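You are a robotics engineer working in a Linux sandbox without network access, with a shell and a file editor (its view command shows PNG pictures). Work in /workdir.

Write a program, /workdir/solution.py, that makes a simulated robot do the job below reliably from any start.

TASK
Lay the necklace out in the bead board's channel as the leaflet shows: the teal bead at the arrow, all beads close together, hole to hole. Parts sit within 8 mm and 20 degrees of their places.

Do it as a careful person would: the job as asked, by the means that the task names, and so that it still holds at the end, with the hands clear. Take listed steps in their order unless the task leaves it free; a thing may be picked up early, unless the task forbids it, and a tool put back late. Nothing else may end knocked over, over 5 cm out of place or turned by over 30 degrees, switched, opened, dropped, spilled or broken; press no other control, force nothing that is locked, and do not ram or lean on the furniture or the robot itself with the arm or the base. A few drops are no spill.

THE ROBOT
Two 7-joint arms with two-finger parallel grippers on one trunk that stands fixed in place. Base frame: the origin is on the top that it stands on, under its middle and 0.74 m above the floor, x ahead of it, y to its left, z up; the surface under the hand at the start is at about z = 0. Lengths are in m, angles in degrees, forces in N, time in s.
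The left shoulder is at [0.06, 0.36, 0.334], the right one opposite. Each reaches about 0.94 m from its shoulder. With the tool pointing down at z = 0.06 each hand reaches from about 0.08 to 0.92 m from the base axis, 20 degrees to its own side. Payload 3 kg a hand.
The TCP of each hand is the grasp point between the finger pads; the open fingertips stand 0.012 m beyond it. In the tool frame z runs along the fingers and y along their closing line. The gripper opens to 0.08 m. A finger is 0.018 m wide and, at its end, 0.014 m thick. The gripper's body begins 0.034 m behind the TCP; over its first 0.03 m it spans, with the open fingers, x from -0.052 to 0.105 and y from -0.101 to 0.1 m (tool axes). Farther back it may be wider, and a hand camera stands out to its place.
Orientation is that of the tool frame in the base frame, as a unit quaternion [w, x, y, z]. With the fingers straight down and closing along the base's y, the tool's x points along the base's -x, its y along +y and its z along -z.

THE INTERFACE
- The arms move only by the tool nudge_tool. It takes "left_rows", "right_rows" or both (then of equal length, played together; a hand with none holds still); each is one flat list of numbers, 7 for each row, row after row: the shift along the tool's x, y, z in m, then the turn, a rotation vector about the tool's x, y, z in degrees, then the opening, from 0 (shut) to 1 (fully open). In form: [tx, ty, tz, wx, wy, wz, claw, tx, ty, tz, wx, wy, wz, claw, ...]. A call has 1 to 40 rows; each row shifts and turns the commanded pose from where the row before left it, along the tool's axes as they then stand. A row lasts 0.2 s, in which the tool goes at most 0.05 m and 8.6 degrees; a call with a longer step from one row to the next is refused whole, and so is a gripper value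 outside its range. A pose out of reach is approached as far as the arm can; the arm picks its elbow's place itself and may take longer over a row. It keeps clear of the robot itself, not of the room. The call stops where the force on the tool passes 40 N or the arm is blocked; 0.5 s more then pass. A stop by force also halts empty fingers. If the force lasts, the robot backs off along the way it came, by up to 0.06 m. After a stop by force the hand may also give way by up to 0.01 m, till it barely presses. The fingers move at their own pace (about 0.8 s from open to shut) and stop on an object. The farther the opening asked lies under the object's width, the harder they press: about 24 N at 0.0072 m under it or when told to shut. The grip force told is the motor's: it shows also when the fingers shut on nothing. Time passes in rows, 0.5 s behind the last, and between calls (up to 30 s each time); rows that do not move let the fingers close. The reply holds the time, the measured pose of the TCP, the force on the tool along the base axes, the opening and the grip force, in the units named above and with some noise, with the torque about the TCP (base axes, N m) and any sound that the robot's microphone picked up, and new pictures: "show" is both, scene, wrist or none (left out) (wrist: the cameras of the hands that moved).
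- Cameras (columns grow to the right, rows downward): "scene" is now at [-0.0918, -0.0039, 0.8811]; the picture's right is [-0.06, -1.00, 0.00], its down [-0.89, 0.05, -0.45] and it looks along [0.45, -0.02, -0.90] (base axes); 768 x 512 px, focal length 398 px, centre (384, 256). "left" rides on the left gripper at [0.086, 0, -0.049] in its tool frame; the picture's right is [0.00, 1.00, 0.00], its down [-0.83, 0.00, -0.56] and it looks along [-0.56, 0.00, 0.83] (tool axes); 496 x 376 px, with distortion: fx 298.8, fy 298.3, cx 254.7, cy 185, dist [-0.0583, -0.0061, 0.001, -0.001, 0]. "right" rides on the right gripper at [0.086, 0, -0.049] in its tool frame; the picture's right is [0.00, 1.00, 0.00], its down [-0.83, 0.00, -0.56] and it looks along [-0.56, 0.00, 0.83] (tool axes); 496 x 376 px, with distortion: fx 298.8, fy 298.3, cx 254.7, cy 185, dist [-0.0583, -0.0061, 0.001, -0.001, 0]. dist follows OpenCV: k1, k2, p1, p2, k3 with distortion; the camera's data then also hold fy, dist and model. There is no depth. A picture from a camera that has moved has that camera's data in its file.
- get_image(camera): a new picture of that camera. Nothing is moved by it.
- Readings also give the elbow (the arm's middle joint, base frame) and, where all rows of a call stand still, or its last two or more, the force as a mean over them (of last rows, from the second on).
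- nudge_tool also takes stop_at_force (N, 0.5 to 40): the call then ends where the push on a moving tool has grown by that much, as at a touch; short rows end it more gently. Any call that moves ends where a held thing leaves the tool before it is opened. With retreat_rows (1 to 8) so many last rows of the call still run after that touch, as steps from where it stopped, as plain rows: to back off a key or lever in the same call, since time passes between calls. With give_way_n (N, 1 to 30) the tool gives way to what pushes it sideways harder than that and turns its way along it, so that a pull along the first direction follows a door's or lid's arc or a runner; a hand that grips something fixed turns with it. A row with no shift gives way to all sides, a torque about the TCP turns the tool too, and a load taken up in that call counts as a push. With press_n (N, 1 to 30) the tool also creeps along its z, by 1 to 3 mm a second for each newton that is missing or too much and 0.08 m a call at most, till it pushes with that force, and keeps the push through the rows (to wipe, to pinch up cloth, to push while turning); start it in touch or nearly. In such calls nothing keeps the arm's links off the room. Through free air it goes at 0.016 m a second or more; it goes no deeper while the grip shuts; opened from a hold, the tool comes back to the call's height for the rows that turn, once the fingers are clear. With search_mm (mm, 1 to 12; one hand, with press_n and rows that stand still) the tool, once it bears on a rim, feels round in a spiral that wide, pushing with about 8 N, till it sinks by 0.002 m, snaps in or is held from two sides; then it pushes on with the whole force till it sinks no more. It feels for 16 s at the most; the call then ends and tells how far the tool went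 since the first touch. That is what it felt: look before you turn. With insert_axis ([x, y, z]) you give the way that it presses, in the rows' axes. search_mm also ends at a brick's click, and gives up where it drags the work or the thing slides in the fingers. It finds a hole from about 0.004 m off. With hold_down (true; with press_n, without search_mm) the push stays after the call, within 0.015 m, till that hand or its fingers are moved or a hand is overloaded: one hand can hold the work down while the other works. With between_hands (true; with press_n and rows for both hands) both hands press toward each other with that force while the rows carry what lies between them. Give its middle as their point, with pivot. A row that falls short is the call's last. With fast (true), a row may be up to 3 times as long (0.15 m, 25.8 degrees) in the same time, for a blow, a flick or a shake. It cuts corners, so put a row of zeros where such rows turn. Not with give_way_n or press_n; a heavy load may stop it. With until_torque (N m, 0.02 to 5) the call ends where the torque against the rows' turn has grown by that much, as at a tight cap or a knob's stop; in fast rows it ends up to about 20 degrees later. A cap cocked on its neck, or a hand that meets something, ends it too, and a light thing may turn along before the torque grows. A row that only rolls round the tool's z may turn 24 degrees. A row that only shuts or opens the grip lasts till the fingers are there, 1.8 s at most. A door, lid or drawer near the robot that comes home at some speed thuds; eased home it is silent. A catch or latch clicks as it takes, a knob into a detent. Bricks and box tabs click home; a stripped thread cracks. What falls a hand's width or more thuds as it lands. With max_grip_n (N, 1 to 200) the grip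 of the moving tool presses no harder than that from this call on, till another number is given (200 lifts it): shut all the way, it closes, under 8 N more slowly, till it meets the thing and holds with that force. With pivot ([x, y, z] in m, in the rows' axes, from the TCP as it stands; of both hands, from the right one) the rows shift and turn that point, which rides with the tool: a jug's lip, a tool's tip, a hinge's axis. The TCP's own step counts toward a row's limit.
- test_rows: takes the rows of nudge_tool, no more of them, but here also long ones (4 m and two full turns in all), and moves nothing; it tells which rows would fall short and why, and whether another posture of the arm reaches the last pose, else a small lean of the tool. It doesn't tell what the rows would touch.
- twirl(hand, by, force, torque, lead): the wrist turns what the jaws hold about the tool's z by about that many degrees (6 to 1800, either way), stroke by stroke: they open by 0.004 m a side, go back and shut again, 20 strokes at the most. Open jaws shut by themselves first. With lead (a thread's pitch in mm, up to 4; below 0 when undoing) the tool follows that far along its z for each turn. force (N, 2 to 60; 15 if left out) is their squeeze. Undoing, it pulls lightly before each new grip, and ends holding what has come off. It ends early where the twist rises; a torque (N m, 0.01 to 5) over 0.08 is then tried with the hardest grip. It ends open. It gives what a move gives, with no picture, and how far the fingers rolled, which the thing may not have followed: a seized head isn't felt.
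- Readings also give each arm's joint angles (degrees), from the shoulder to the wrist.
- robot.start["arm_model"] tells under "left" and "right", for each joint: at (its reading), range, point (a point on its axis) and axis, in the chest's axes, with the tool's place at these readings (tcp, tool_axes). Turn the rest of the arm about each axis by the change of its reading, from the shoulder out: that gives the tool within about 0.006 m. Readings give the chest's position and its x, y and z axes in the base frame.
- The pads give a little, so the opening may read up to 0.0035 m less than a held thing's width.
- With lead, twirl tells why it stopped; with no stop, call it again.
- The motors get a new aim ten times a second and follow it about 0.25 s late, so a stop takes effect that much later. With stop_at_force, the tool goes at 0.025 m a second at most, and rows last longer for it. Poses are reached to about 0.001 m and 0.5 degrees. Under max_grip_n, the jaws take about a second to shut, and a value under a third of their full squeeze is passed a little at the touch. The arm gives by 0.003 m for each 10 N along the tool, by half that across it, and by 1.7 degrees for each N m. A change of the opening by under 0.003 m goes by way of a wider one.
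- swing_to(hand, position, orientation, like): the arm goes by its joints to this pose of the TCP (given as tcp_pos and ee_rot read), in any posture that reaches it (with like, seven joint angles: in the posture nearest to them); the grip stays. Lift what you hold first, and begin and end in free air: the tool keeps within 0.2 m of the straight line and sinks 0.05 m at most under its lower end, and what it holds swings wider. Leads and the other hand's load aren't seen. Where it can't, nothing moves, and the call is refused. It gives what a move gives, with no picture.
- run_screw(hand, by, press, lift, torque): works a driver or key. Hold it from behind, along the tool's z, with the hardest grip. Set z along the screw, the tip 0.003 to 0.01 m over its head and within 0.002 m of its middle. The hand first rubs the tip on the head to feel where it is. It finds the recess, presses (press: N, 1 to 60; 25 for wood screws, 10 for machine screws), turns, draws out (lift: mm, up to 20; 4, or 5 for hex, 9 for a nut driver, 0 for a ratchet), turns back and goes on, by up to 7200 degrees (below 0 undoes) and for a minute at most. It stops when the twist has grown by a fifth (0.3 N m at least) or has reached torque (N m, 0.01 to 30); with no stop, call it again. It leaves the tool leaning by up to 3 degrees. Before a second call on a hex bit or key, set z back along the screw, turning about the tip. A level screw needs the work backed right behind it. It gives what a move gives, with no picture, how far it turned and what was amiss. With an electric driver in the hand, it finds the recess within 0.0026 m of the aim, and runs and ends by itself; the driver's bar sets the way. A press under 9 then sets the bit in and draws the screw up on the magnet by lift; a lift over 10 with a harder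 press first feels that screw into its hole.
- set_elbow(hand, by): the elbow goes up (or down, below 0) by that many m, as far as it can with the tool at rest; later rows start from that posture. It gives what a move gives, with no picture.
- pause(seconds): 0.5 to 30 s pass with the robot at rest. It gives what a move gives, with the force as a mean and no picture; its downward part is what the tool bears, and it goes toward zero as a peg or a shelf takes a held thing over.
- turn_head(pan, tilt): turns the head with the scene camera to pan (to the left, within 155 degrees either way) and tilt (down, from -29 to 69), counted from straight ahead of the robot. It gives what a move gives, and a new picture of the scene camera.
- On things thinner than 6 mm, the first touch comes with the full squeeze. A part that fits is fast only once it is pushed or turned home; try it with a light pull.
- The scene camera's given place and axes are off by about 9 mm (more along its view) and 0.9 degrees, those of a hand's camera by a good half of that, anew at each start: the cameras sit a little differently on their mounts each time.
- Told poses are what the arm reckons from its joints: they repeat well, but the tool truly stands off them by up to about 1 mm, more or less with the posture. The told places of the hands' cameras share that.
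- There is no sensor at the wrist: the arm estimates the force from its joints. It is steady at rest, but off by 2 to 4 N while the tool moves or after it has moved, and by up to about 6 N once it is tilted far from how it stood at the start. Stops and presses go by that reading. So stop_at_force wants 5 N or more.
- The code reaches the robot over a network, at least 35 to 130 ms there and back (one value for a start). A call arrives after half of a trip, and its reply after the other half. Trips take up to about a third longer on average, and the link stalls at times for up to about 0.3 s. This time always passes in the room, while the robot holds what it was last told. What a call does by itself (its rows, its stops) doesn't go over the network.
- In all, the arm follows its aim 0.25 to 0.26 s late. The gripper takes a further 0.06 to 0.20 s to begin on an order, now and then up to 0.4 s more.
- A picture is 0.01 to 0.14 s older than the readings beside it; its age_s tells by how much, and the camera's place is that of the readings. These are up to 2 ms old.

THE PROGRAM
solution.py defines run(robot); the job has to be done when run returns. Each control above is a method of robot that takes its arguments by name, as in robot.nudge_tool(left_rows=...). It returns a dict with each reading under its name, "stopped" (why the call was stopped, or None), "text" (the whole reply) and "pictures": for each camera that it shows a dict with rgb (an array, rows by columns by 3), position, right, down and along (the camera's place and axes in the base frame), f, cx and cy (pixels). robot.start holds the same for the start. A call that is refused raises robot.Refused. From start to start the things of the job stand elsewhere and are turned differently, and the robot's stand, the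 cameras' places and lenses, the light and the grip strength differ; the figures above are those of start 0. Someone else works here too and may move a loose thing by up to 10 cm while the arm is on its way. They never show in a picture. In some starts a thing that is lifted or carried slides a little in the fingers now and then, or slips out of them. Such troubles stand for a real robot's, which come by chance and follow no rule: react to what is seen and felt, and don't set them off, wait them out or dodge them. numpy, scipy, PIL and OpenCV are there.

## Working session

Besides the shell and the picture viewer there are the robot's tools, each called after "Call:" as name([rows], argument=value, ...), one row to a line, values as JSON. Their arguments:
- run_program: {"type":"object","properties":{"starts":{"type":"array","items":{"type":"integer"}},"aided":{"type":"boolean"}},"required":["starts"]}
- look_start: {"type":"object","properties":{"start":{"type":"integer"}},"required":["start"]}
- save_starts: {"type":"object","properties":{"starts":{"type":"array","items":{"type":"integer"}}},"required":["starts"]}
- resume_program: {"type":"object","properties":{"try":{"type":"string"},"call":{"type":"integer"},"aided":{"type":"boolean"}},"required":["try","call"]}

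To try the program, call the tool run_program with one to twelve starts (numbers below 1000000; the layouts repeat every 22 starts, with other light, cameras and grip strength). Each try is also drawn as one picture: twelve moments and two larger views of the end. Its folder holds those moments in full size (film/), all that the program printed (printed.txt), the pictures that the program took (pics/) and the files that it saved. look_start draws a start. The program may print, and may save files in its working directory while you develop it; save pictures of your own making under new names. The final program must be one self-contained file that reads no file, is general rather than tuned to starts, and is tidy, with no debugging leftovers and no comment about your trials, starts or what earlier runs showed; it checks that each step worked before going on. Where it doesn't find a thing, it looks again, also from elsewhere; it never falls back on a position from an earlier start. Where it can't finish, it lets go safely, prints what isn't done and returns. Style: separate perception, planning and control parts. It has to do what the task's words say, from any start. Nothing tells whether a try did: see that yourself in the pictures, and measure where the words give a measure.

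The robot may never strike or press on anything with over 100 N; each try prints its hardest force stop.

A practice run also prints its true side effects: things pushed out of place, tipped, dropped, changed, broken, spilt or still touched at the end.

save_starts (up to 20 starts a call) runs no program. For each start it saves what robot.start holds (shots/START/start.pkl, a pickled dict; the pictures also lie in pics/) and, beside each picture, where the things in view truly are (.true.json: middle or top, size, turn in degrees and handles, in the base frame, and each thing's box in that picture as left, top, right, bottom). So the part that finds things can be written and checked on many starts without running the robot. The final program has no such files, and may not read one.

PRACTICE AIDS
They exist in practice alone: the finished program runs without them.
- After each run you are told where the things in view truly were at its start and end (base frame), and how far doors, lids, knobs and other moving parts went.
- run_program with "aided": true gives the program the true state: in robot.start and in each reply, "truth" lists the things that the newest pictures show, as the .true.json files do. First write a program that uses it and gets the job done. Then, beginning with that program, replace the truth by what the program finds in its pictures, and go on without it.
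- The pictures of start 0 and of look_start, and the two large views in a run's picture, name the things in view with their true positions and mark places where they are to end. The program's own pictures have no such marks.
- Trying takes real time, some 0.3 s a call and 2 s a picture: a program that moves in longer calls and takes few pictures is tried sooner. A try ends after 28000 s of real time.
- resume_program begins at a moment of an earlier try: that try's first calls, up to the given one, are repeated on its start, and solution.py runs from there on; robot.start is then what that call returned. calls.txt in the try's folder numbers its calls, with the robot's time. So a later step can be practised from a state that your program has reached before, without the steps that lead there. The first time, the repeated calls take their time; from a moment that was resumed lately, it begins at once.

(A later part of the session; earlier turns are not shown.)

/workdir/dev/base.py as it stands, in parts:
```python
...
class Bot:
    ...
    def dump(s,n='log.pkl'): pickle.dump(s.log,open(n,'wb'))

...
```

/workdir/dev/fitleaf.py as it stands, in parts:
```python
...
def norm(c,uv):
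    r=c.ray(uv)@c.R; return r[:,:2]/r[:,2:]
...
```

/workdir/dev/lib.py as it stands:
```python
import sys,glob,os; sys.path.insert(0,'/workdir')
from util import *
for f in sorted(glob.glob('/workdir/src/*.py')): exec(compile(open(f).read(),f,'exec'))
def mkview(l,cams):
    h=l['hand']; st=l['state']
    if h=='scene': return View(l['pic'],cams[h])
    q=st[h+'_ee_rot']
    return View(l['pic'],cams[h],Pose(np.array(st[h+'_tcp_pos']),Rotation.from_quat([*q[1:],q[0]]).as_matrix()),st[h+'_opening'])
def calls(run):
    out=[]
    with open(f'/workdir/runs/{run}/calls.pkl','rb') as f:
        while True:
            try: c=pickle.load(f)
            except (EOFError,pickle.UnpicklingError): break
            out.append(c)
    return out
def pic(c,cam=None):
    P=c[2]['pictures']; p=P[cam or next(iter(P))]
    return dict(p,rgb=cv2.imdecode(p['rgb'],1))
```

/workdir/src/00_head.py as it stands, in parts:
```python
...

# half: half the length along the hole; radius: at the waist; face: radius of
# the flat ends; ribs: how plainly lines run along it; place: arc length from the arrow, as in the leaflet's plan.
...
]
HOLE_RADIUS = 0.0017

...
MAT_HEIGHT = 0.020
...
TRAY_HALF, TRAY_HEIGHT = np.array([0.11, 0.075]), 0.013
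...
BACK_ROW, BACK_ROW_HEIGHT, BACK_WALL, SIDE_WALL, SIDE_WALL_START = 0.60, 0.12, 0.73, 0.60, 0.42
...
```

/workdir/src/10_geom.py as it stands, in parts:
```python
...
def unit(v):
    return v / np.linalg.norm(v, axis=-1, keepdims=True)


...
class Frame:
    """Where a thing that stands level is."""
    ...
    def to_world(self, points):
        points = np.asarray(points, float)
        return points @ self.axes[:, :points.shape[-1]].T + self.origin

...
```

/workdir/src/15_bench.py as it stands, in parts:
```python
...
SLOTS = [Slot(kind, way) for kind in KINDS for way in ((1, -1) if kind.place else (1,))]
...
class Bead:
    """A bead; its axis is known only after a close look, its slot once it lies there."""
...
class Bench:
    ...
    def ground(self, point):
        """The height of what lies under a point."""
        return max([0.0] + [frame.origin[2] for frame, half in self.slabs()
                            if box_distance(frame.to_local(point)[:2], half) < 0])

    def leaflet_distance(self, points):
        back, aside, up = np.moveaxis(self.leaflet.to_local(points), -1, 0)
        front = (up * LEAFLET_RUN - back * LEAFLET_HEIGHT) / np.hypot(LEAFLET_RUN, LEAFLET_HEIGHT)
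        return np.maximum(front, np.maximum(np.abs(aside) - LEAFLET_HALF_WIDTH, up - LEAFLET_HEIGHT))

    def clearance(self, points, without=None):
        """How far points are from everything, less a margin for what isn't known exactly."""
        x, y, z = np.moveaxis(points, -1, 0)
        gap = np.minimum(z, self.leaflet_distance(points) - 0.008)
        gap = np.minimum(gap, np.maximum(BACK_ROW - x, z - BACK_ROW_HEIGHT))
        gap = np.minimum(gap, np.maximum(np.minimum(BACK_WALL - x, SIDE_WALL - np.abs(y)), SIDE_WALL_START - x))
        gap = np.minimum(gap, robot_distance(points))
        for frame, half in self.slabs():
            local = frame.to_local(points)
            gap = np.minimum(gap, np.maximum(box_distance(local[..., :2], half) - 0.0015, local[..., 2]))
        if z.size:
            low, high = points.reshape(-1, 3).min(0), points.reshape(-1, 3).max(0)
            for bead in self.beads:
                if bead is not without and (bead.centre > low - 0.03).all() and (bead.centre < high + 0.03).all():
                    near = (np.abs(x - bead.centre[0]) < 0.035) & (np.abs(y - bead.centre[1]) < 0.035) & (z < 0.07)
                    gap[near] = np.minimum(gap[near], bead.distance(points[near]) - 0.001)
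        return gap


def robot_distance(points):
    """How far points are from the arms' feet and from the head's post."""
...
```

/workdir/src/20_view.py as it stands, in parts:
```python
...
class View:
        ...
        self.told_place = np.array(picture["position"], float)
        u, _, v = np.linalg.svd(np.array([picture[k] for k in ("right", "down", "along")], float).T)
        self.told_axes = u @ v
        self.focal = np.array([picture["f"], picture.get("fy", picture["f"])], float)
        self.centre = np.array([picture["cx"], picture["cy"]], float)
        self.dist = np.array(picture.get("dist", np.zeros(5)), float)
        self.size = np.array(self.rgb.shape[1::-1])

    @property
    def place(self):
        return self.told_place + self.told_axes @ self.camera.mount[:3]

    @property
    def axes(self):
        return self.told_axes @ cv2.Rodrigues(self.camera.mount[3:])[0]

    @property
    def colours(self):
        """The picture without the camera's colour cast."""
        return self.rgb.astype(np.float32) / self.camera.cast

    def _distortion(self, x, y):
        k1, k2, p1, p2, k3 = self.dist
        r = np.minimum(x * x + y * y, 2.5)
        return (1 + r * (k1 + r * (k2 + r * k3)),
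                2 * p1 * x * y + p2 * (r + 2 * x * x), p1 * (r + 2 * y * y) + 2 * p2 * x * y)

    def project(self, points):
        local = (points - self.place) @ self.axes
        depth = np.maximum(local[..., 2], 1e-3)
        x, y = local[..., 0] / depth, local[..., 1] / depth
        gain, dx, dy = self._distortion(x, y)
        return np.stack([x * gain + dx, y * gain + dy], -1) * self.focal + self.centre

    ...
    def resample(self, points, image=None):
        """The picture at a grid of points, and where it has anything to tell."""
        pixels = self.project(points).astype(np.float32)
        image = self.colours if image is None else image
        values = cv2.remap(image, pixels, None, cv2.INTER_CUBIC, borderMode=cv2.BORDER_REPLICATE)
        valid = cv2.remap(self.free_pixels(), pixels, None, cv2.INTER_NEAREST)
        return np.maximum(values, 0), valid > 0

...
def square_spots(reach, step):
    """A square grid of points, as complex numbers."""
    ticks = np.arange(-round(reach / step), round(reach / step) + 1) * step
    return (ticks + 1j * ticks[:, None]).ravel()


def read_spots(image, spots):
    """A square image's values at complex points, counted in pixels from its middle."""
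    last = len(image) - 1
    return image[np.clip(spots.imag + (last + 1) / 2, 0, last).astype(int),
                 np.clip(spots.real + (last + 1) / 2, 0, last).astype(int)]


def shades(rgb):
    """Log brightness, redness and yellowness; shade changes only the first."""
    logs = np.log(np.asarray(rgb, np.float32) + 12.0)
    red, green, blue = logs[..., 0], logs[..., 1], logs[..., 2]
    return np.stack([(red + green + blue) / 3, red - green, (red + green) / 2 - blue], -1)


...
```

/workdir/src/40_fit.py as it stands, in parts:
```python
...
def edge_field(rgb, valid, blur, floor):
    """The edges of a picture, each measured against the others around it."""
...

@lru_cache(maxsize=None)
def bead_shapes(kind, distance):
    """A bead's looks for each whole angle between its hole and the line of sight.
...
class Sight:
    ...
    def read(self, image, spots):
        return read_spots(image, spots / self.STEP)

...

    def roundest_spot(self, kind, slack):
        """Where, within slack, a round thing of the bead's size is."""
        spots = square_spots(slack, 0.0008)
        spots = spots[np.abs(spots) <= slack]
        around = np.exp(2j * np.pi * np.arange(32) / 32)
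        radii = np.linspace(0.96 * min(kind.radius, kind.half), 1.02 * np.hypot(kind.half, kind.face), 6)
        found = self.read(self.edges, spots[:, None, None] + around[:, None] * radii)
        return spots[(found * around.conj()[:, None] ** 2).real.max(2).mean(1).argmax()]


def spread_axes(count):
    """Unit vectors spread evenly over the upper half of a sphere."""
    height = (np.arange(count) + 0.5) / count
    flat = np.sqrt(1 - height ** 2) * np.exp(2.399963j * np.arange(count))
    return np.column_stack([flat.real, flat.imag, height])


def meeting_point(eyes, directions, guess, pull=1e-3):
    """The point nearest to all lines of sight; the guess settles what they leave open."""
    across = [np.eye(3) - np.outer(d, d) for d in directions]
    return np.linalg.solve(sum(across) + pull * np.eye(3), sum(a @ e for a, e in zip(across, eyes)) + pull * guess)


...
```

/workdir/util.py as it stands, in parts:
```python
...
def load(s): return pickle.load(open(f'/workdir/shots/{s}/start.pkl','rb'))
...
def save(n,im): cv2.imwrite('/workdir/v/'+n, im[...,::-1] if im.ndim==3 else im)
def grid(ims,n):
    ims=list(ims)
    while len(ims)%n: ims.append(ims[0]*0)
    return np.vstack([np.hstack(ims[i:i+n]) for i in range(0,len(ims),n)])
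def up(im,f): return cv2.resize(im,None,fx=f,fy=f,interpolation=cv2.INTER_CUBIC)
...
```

View /workdir/v/a.png

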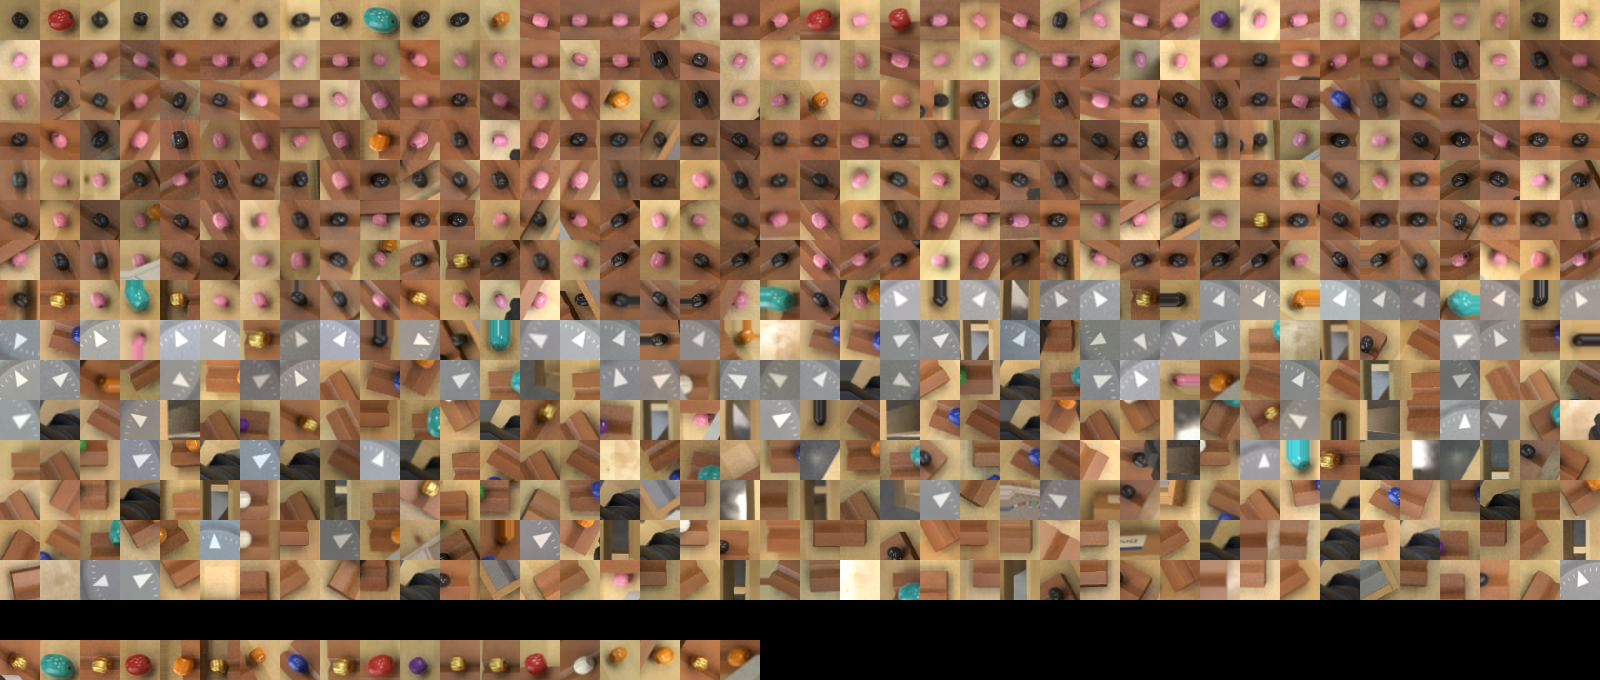

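```bash
cd /workdir; python - <<'EOF'
p='src/00_head.py'; s=open(p).read()
old=s[s.index("# half: half the length"):s.index("HOLE_RADIUS")]
new='''# half: half the length along the hole; radius: at the waist; face: radius of the flat ends;
# place: arc length from the arrow, as the leaflet shows it; ribs: how plainly lines run
# along it; tone: its brightness beside the bench, its redness and its yellowness.
Kind = namedtuple("Kind", "name half radius face place ribs tone")
KINDS = [
    Kind("teal", 0.0160, 0.0140, 0.0087, 0.0, 0.1, (-0.25, -0.82, -0.38)),
    Kind("gold", 0.0085, 0.0100, 0.0062, 0.0266, 0.5, (0.03, 0.14, 0.62)),
    Kind("red", 0.0120, 0.0120, 0.0074, 0.0491, 0.1, (-0.55, 0.94, 0.56)),
    Kind("white", 0.0095, 0.0105, 0.0065, 0.0726, 0.5, (0.32, 0.04, 0.11)),
    Kind("blue", 0.0115, 0.0110, 0.0068, 0.0956, 0.1, (-0.55, -0.18, -0.72)),
    Kind("orange", 0.0095, 0.0100, 0.0062, 0.1186, 0.2, (-0.32, 0.48, 1.23)),
    Kind("green", 0.0105, 0.0095, 0.0059, 0.1403, 0.1, (-0.43, -0.55, 0.26)),
    Kind("purple", 0.0090, 0.0090, 0.0056, 0.1612, 0.2, (-0.45, 0.51, -0.40)),
    Kind("black", 0.0090, 0.0085, 0.0053, 0.1803, 0.1, (-0.93, 0.05, 0.04)),
    Kind("pink", 0.0090, 0.0080, 0.0050, 0.1993, 0.1, (0.0, 0.46, 0.10)),
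]
'''
s=s.replace(old,new); open(p,'w').write(s)
p='src/40_fit.py'; s=open(p).read()
old=s[s.index("    def roundest_spot"):s.index("def spread_axes")]
new='''    def roundest_spot(self, kind, slack):
        """Where, within slack, a round thing of the bead's size is."""
        spots = square_spots(slack, 0.0008)
        spots = spots[np.abs(spots) <= slack]
        return spots[roundness(self.edges, kind, spots, 1 / self.STEP).argmax()]


'''
s=s.replace(old,new)
s=s.replace('''@lru_cache(maxsize=None)
def bead_shapes''','''def roundness(edges, kind, spots, scale):
    """How plainly edges run round each of the spots at a bead's size; scale is in pixels a metre."""
    around = np.exp(2j * np.pi * np.arange(32) / 32)[:, None]
    radii = np.linspace(0.96 * min(kind.radius, kind.half), 1.02 * np.hypot(kind.half, kind.face), 6)
    return (read_spots(edges, (spots[:, None, None] + around * radii) * scale) * around.conj() ** 2).real.max(2).mean(1)


def kind_by_colour(rgb, usual):
    """The kind of bead that has these colours where that brightness is usual, or None."""
    tone = np.median(shades(rgb), axis=0) - [usual, 0, 0]
    misfits = [np.linalg.norm((tone - kind.tone) / [0.25, 0.06, 0.08] / (1 + np.hypot(*kind.tone[1:]))) for kind in KINDS]
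    return KINDS[np.argmin(misfits)] if min(misfits) < 3 else None


@lru_cache(maxsize=None)
def bead_shapes''')
open(p,'w').write(s)
p='src/20_view.py'; s=open(p).read()
s=s.replace('''    def _distortion(''','''    @property
    def brightness(self):
        return np.median(shades(self.colours[::4, ::4])[..., 0])

    def _distortion(''')
open(p,'w').write(s)
p='src/15_bench.py'; s=open(p).read()
s=s.replace('''    def clearance(self''','''    def hides(self, point, eye):
        """Whether the leaflet or the robot stands between a point and the eye."""
        line = np.linspace(point, eye, 40)
        return self.leaflet_distance(line).min() < -0.004 or robot_distance(line).min() < 0

    def clearance(self''')
open(p,'w').write(s)
EOF
cat > src/45_spot.py <<'EOF'


# =============================================================================
# Perception: all beads, from above
# =============================================================================

Sighting = namedtuple("Sighting", "kind eye ray point score")


def sightings(view, bench):
    """The round things with a bead's colour and size in a view from above.

    The view is redrawn stereographically about the vertical, which makes every ball a circle.
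    """
    half = int(view.focal[0])
    flat = square_spots(1.0, 1 / half).reshape(2 * half + 1, -1)
    rays = unit(np.stack([flat.real, flat.imag, np.abs(flat) ** 2 / 4 - 1], -1))
    rgb, valid = view.resample(view.place + rays)
    edges = edge_field(rgb, valid, 1.1, 0.02)
    scales = half * (1 - np.abs(flat) ** 2 / 4) / (view.place[2] - MAT_HEIGHT)

    offsets, rings = square_spots(24, 1).reshape(49, 49), []
    for radius in np.geomspace(0.0075, 0.016, 7) * scales.max():
        ring = np.exp(-((np.abs(offsets) - radius) / (0.12 * radius)) ** 2)
        ring = (ring / ring.sum() * np.exp(2j * np.angle(offsets))).astype(np.complex64)
        rings.append(cv2.filter2D(edges.real, -1, ring.real) + cv2.filter2D(edges.imag, -1, ring.imag))
    rings = np.max(rings, axis=0)
    peaks = (rings > 0.14) & (rings == cv2.dilate(rings, np.ones((5, 5)))) & valid & (np.abs(flat) < 0.93)

    disc, usual = square_spots(0.004, 0.001), view.brightness
    for spot, ray, scale in zip(flat[peaks] * half, rays[peaks], scales[peaks]):
        kind = kind_by_colour(read_spots(rgb, spot + disc * scale), usual)
        score = roundness(edges, kind, spot / scale + square_spots(0.001, 0.001), scale).max() if kind else 0.0
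        if score > 0.4:
            point = view.place + ray * (TRAY_HEIGHT + kind.radius - view.place[2]) / ray[2]
            point = point + ray * (bench.ground(point) - TRAY_HEIGHT) / ray[2]
            if -0.1 < point[0] < BACK_ROW and abs(point[1]) < SIDE_WALL and not bench.hides(point, view.place):
                yield Sighting(kind, view.place, ray, point, score)


def spot_beads(views, bench):
    """The beads in views from above, the surest first and no more of a kind than there are."""
    seen = sorted((found for view in views for found in sightings(view, bench)), key=lambda found: -found.score)
    beads = []
    while seen and seen[0].score > 0.46:
        first = seen[0]
        near = [np.linalg.norm(np.cross(found.ray, first.point - found.eye)) < 1.3 * first.kind.radius for found in seen]
        same = [found for found, close in zip(seen, near) if close and found.kind is first.kind]
        seen = [found for found, close in zip(seen, near) if not (close and found.kind is first.kind)]
        same = list({tuple(found.eye): found for found in reversed(same)}.values())
        centre = meeting_point([found.eye for found in same], [found.ray for found in same], first.point, 0.05)
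        wanted = sum(slot.kind is first.kind for slot in SLOTS) - sum(bead.kind is first.kind for bead in beads)
        if wanted and all(np.linalg.norm(bead.centre - centre) > 0.012 for bead in beads):
            beads.append(Bead(first.kind, centre))
    return beads
EOF
cd dev; cat > e_spot.py <<'EOF'
from lib import *
import time
D=pickle.load(open('survey.pkl','rb')); E=[]; ims=[]
for s,(views,bench,T) in D.items():
    t0=time.time(); S=[f for v in views for f in sightings(v,bench)]; dt=time.time()-t0
    _s=sightings; globals()['sightings']=lambda v,b:[f for f in S if (f.eye==v.place).all()]
    B=spot_beads(views,bench); globals()['sightings']=_s
    err=[]
    for t in T:
        if 'board' in t['name']: continue
        b=min([b for b in B if b.kind.name in t['name']],key=lambda b:np.linalg.norm(b.centre-t['centre'])); err.append(b.centre-t['centre'])
    err=np.abs(err)*1000
    best=[max(f.score for f in S if f.kind is b.kind and np.linalg.norm(f.point-b.centre)<.015) for b in B]
    nv=[len({tuple(f.eye) for f in S if f.kind is b.kind and np.linalg.norm(f.point-b.centre)<.015}) for b in B]
    false=[(round(float(f.score),2),f.kind.name) for f in S if all(np.linalg.norm(f.point-b.centre)>.015 or b.kind is not f.kind for b in B)]
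    print(s,len(B),'maxerr',err.max(0).round(1),'worst %.2f'%min(best),B[np.argmin(best)].kind.name,'minviews',min(nv),'false',sorted(false)[::-1][:2],round(dt,1))
    E.append((s,bench,B,T))
pickle.dump([(s,bench,[(b.kind.name,b.centre) for b in B],T) for s,bench,B,T in E],open('layouts.pkl','wb'))
EOF
python e_spot.py
```

```text
0 19 maxerr [2.  1.9 4.5] worst 0.54 gold minviews 1 false [(0.55, 'gold')] 3.2
14 19 maxerr [1.6 2.6 2.5] worst 0.51 gold minviews 2 false [(0.4, 'gold')] 3.1
9 19 maxerr [2.1 1.5 3.8] worst 0.57 gold minviews 2 false [] 3.2
22 19 maxerr [1.4 3.1 2.7] worst 0.53 gold minviews 2 false [(0.42, 'gold'), (0.4, 'gold')] 3.2
23 19 maxerr [1.2 1.8 3.2] worst 0.55 gold minviews 2 false [(0.42, 'white'), (0.41, 'white')] 3.1
24 19 maxerr [3.5 5.  2.1] worst 0.57 gold minviews 2 false [(0.41, 'gold')] 3.2
25 19 maxerr [1.3 2.7 3.7] worst 0.54 gold minviews 2 false [(0.48, 'orange')] 3.3
26 19 maxerr [1.6 2.6 4.5] worst 0.53 gold minviews 2 false [] 3.3
27 19 maxerr [2.2 2.  3.7] worst 0.55 gold minviews 2 false [] 2.9
28 19 maxerr [1.6 2.1 4.7] worst 0.56 gold minviews 2 false [(0.43, 'gold'), (0.4, 'gold')] 2.9
29 19 maxerr [2.8 2.8 3. ] worst 0.54 gold minviews 2 false [(0.46, 'white')] 2.9
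30 19 maxerr [1.3 1.9 4.5] worst 0.57 gold minviews 2 false [(0.41, 'gold'), (0.4, 'gold')] 3.2
31 19 maxerr [2.7 2.7 4.6] worst 0.58 gold minviews 2 false [] 2.9
32 19 maxerr [1.1 2.  4.4] worst 0.57 gold minviews 1 false [(0.41, 'gold')] 2.8
33 19 maxerr [1.1 3.1 5. ] worst 0.50 gold minviews 1 false [(0.43, 'white')] 2.5
34 19 maxerr [3.2 3.1 2.2] worst 0.56 gold minviews 2 false [(0.42, 'red'), (0.4, 'gold')] 2.7
35 19 maxerr [3.3 2.3 4.2] worst 0.55 gold minviews 1 false [(0.41, 'white')] 2.6
37 19 maxerr [1.4 1.7 4.5] worst 0.59 gold minviews 2 false [(0.42, 'gold')] 2.9
38 19 maxerr [2.4 1.9 3.1] worst 0.55 gold minviews 2 false [(0.42, 'gold'), (0.4, 'gold')] 2.9
39 19 maxerr [1.1 1.7 5.1] worst 0.49 gold minviews 1 false [(0.65, 'pink'), (0.43, 'white')] 3.0
40 19 maxerr [2.5 1.4 2.9] worst 0.57 gold minviews 1 false [] 3.0
41 19 maxerr [2.1 2.2 2.8] worst 0.55 gold minviews 2 false [(0.42, 'gold')] 3.2
42 19 maxerr [1.6 1.6 5.3] worst 0.54 gold minviews 1 false [] 3.0
43 19 maxerr [3.3 1.9 2.6] worst 0.58 gold minviews 2 false [(0.42, 'gold')] 3.1
```

```bash
cd /workdir/dev; cat > show5.py <<'EOF'
from lib import *
D=pickle.load(open('survey.pkl','rb')); L={l[0]:l for l in pickle.load(open('layouts.pkl','rb'))}; ims=[]
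for s in (0,39,25,29):
    views,bench,T=D[s]; B=L[s][2]
    for v in views:
        for f in sightings(v,bench):
            if f.score>.45 and all(np.linalg.norm(f.point-c)>.015 or n!=f.kind.name for n,c in B):
                print(s,f.kind.name,f.point.round(3),f.score,[(n,c.round(3)) for n,c in B if n==f.kind.name or np.linalg.norm(f.point-c)<.03]); ims.append(up(cv2.getRectSubPix(v.rgb,(100,100),tuple(map(float,v.project(f.point)))),3))
save('a.png',grid(ims,len(ims)))
EOF
python show5.py
```

```text
0 gold [0.324 0.126 0.023] 0.5496409184745583 [('orange', array([0.324, 0.126, 0.019])), ('gold', array([0.275, 0.11 , 0.024])), ('gold', array([0.274, 0.167, 0.022]))]
39 pink [0.184 0.362 0.008] 0.6485721605562202 [('red', array([0.188, 0.362, 0.012])), ('pink', array([ 0.435, -0.201,  0.02 ])), ('pink', array([0.461, 0.353, 0.005]))]
25 orange [0.32  0.208 0.023] 0.4786731707452093 [('orange', array([0.326, 0.377, 0.011])), ('orange', array([0.37 , 0.174, 0.02 ])), ('gold', array([0.321, 0.216, 0.021]))]
29 white [ 0.115 -0.528  0.011] 0.4570890721105813 [('white', array([ 0.319, -0.159,  0.023])), ('white', array([ 0.452, -0.143,  0.012]))]
```

View /workdir/v/a.png

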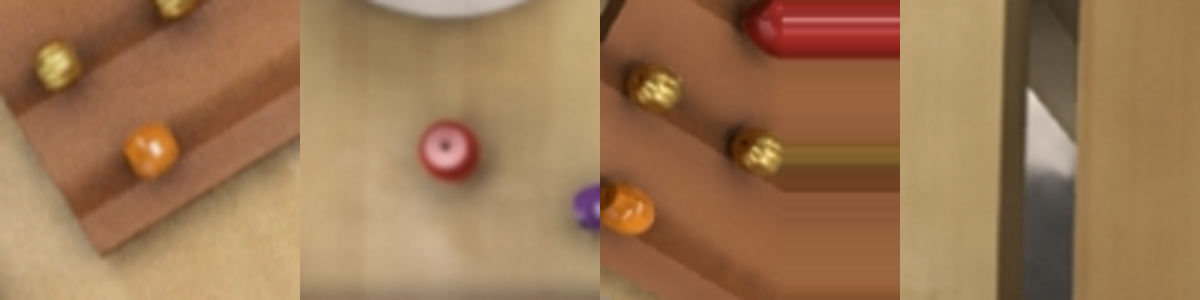

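```bash
cd /workdir; python - <<'EOF'
p='src/45_spot.py'; s=open(p).read()
old=s[s.index("def spot_beads"):]
new='''def spot_beads(seen):
    """The beads that the sightings agree on, no more of a kind than there are."""
    seen, spots = sorted(seen, key=lambda found: -found.score), []
    while seen:
        first = seen[0]
        near = [np.linalg.norm(np.cross(found.ray, first.point - found.eye)) < first.kind.radius + 0.003 for found in seen]
        group = {tuple(found.eye): found for found, close in reversed(list(zip(seen, near))) if close}.values()
        seen = [found for found, close in zip(seen, near) if not close]
        votes = {kind: sum(found.score - 0.38 for found in group if found.kind is kind) for kind in KINDS}
        kind = max(votes, key=votes.get)
        eyes, rays = zip(*[(found.eye, found.ray) for found in group if found.kind is kind])
        spots.append((votes[kind], Bead(kind, meeting_point(eyes, rays, first.point, 0.05))))
    beads = []
    for vote, bead in sorted(spots, key=lambda spot: -spot[0]):
        if vote > 0.1 and sum(other.kind is bead.kind for other in beads) < sum(slot.kind is bead.kind for slot in SLOTS):
            beads.append(bead)
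    return beads
'''
s=s.replace(old,new).replace("disc, usual = square_spots(0.004, 0.001)","disc, usual = square_spots(0.005, 0.00125)"); open(p,'w').write(s)
p='dev/e_spot.py'; s=open(p).read()
s=s.replace('''    _s=sightings; globals()['sightings']=lambda v,b:[f for f in S if (f.eye==v.place).all()]
    B=spot_beads(views,bench); globals()['sightings']=_s
''','''    B=spot_beads(S)
'''); open(p,'w').write(s)
EOF
cd dev; python e_spot.py; cat fitleaf.py | head -40
```

```text
0 19 maxerr [2.  1.9 4.5] worst 0.54 gold minviews 1 false [] 3.2
14 19 maxerr [1.6 2.6 2.5] worst 0.51 gold minviews 2 false [(0.4, 'gold')] 3.2
9 19 maxerr [2.1 1.5 3.8] worst 0.57 gold minviews 2 false [] 3.2
22 19 maxerr [1.4 3.1 2.7] worst 0.53 gold minviews 2 false [(0.42, 'gold'), (0.4, 'gold')] 3.0
23 19 maxerr [1.2 1.8 3.2] worst 0.55 gold minviews 2 false [(0.42, 'white'), (0.41, 'white')] 2.9
24 19 maxerr [3.5 5.  2.1] worst 0.57 gold minviews 2 false [(0.41, 'gold')] 3.0
25 19 maxerr [1.3 2.7 3.7] worst 0.54 gold minviews 2 false [(0.48, 'orange')] 3.1
26 19 maxerr [1.6 2.6 4.5] worst 0.53 gold minviews 2 false [] 3.1
27 19 maxerr [2.2 2.  3.7] worst 0.55 gold minviews 2 false [] 3.0
28 19 maxerr [1.6 2.1 4.7] worst 0.56 gold minviews 2 false [(0.43, 'gold'), (0.4, 'gold')] 2.9
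29 19 maxerr [2.8 2.8 3. ] worst 0.54 gold minviews 2 false [(0.46, 'white')] 2.8
30 19 maxerr [1.3 1.9 4.5] worst 0.57 gold minviews 2 false [(0.41, 'gold'), (0.4, 'gold')] 3.2
31 19 maxerr [2.7 2.7 4.6] worst 0.58 gold minviews 2 false [] 3.0
32 19 maxerr [1.1 2.  4.4] worst 0.57 gold minviews 1 false [(0.41, 'gold')] 3.0
33 19 maxerr [1.1 3.1 5. ] worst 0.50 gold minviews 1 false [(0.43, 'white')] 3.0
34 19 maxerr [3.2 3.1 2.2] worst 0.56 gold minviews 2 false [(0.42, 'red'), (0.4, 'gold')] 2.8
35 19 maxerr [3.3 2.3 4.2] worst 0.55 gold minviews 1 false [(0.41, 'white')] 2.9
37 19 maxerr [1.4 1.7 4.5] worst 0.59 gold minviews 2 false [(0.42, 'gold')] 3.0
38 19 maxerr [2.4 1.9 3.1] worst 0.55 gold minviews 2 false [(0.42, 'gold'), (0.4, 'gold')] 2.8
39 19 maxerr [1.1 1.7 5.1] worst 0.49 gold minviews 1 false [(0.65, 'pink'), (0.43, 'white')] 2.9
40 19 maxerr [2.5 1.4 2.9] worst 0.57 gold minviews 1 false [] 2.8
41 19 maxerr [2.1 2.2 2.8] worst 0.55 gold minviews 2 false [(0.42, 'gold')] 2.7
42 19 maxerr [1.6 1.6 5.3] worst 0.54 gold minviews 1 false [] 2.8
43 19 maxerr [3.3 1.9 2.6] worst 0.58 gold minviews 2 false [(0.42, 'gold')] 2.9
import sys; sys.path.insert(0,'/workdir')
from util import *
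from scipy.optimize import least_squares, minimize
L=pickle.load(open('runs/006_start0/log.pkl','rb'))
x=np.load('dev/x006.npy')
def chan(s,R=85,y0=12.5,off=0):
    s=np.asarray(s,float); a=np.clip(s/R,-np.pi/2,np.pi/2); e=np.abs(s)-np.abs(a)*R
    return np.stack([(R-off)*np.sin(a),y0-(R-off)*np.cos(a)+e],-1)
c9=Cam(L[9]['pic'],x[9:])
outer=np.array([[1098,68],[97,101],[104,1001],[1147,990]])/5+[150-0.4,160-0.4]
B=np.array([[-122,-107.5],[122,-107.5],[122,107.5],[-122,107.5]])
def norm(c,uv):
    r=c.ray(uv)@c.R; return r[:,:2]/r[:,2:]
H=cv2.getPerspectiveTransform(B.astype(np.float32),norm(c9,outer).astype(np.float32))
X,Y=np.meshgrid(np.arange(-130,130,0.25),np.arange(115,-115,-0.25))
def warp(c,H):
    q=np.stack([X,Y,np.ones_like(X)],-1)@H.T; q/=q[...,2:]
    return c.sample(q@c.R.T+c.o)
im=warp(c9,H)
def edges(p,t):
    d=np.abs(np.gradient(cv2.GaussianBlur(p[None].astype(np.float32),(0,0),2)[0],axis=0)).sum(1)
    return [(round(float(t[i]),1),round(float(d[i]),1)) for i in range(1,len(d)-1) if d[i]>d[i-1] and d[i]>=d[i+1] and d[i]>2.5]
g=im.astype(float)
print(edges(g[750:800].mean(0),X[0])); print(edges(g[:,100:130].mean(1),Y[:,0]))
S=np.arange(-225,225,0.25); C=chan(S)
prof=np.mean([cv2.remap(g.astype(np.float32),((chan(S,off=o)[:,0]+130)*4).astype(np.float32)[None],((115-chan(S,off=o)[:,1])*4).astype(np.float32)[None],cv2.INTER_LINEAR)[0] for o in (-2,0,2)],0)
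v=cv2.GaussianBlur(prof.max(1)[None],(0,0),2)[0]
print([float(S[i]) for i in range(20,len(S)-20) if v[i]==v[i-20:i+21].min()])
Ls=[32,17,24,19,23,19,21,18,18,18]
gap=1.75; s=[0]
for a,b in zip(Ls,Ls[1:]): s.append(s[-1]+a/2+b/2+gap)
print(s)
lab=cv2.GaussianBlur(g.astype(np.float32),(0,0),2)
for i,si in enumerate(s):
    o=[]
    for sg in (-1,1):
        p=chan(sg*si); d=np.hypot(X-p[0],Y-p[1]); col=lab[d<3].mean(0); bg=np.array([66,60,55.]); 
        dist=np.linalg.norm(lab-col,axis=2); m=(dist<0.45*np.linalg.norm(col-bg))&(d<Ls[i]*0.65)
        q=np.array([X[m].mean(),Y[m].mean()]); k=np.linalg.norm(C-q,axis=1).argmin(); o.append((float(S[k]),q.round(1).tolist()))
        cv2.circle(im,(int((p[0]+130)*4),int((115-p[1])*4)),3,(255,255,0),-1)
```

```bash
cd /workdir/dev; cat > e_leaf.py <<'EOF'
from lib import *
from scipy.optimize import minimize
D=pickle.load(open('survey.pkl','rb')); ims=[]
for s in (28,22,30,35,43,26):
    views,bench,T=D[s]; L=bench.leaflet
    a,h=np.meshgrid(np.arange(-.24,.24,.001),np.arange(.2,-.02,-.001))
    def rect(x,v):
        F=Frame(L.origin,L.yaw+x[2]); P=F.to_world(np.stack([x[0]/1000+h*np.sin(np.radians(x[1])),-a,h*np.cos(np.radians(x[1]))],-1))
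        g,ok=v.resample(P); return g,ok
    def cost(x):
        G=[]
        for v in [views[i] for i in (1,2,5,6)]:
            g,ok=rect(x,v); g=np.log(g.mean(2)+10); g=cv2.GaussianBlur(g,(0,0),2)-cv2.GaussianBlur(g,(0,0),8); G.append((g,ok&(h>.005)&(abs(a)<.19)))
        n=d=0
        for i in range(4):
            for j in range(i):
                m=G[i][1]&G[j][1]; n+=(G[i][0]*G[j][0])[m].sum(); d+=((G[i][0]**2+G[j][0]**2)/2)[m].sum()
        return -n/d
    r=min((minimize(cost,[0,l,0],method='Nelder-Mead',options=dict(initial_simplex=[[0,l,0],[4,l,0],[0,l+3,0],[0,l,1]],xatol=.1,fatol=1e-3)) for l in (20,27)),key=lambda r:r.fun)
    print(s,L.origin,L.yaw,r.x.round(1),round(r.fun,2))
    if len(ims)<6: ims+=[rect(r.x,views[i])[0].clip(0,255).astype(np.uint8) for i in (2,6)]
save('a.png',grid(ims,2))
EOF
python e_leaf.py
```

```text
28 [ 0.508 -0.02   0.   ] -1.5 [-5.7 29.5 -0.1] -0.94
22 [ 0.444 -0.088  0.   ] 4.0 [-2.6 30.  -0.6] -0.81
30 [ 0.492 -0.072  0.   ] -3.0 [-3.3 29.9  0. ] -0.92
35 [0.516 0.132 0.   ] 1.0 [-1.7 29.8  0.2] -0.83
43 [ 0.468 -0.124  0.   ] 1.5 [-3.5 30.   0.7] -0.82
26 [0.464 0.008 0.   ] 4.0 [-2.7 29.8 -0.8] -0.71
```

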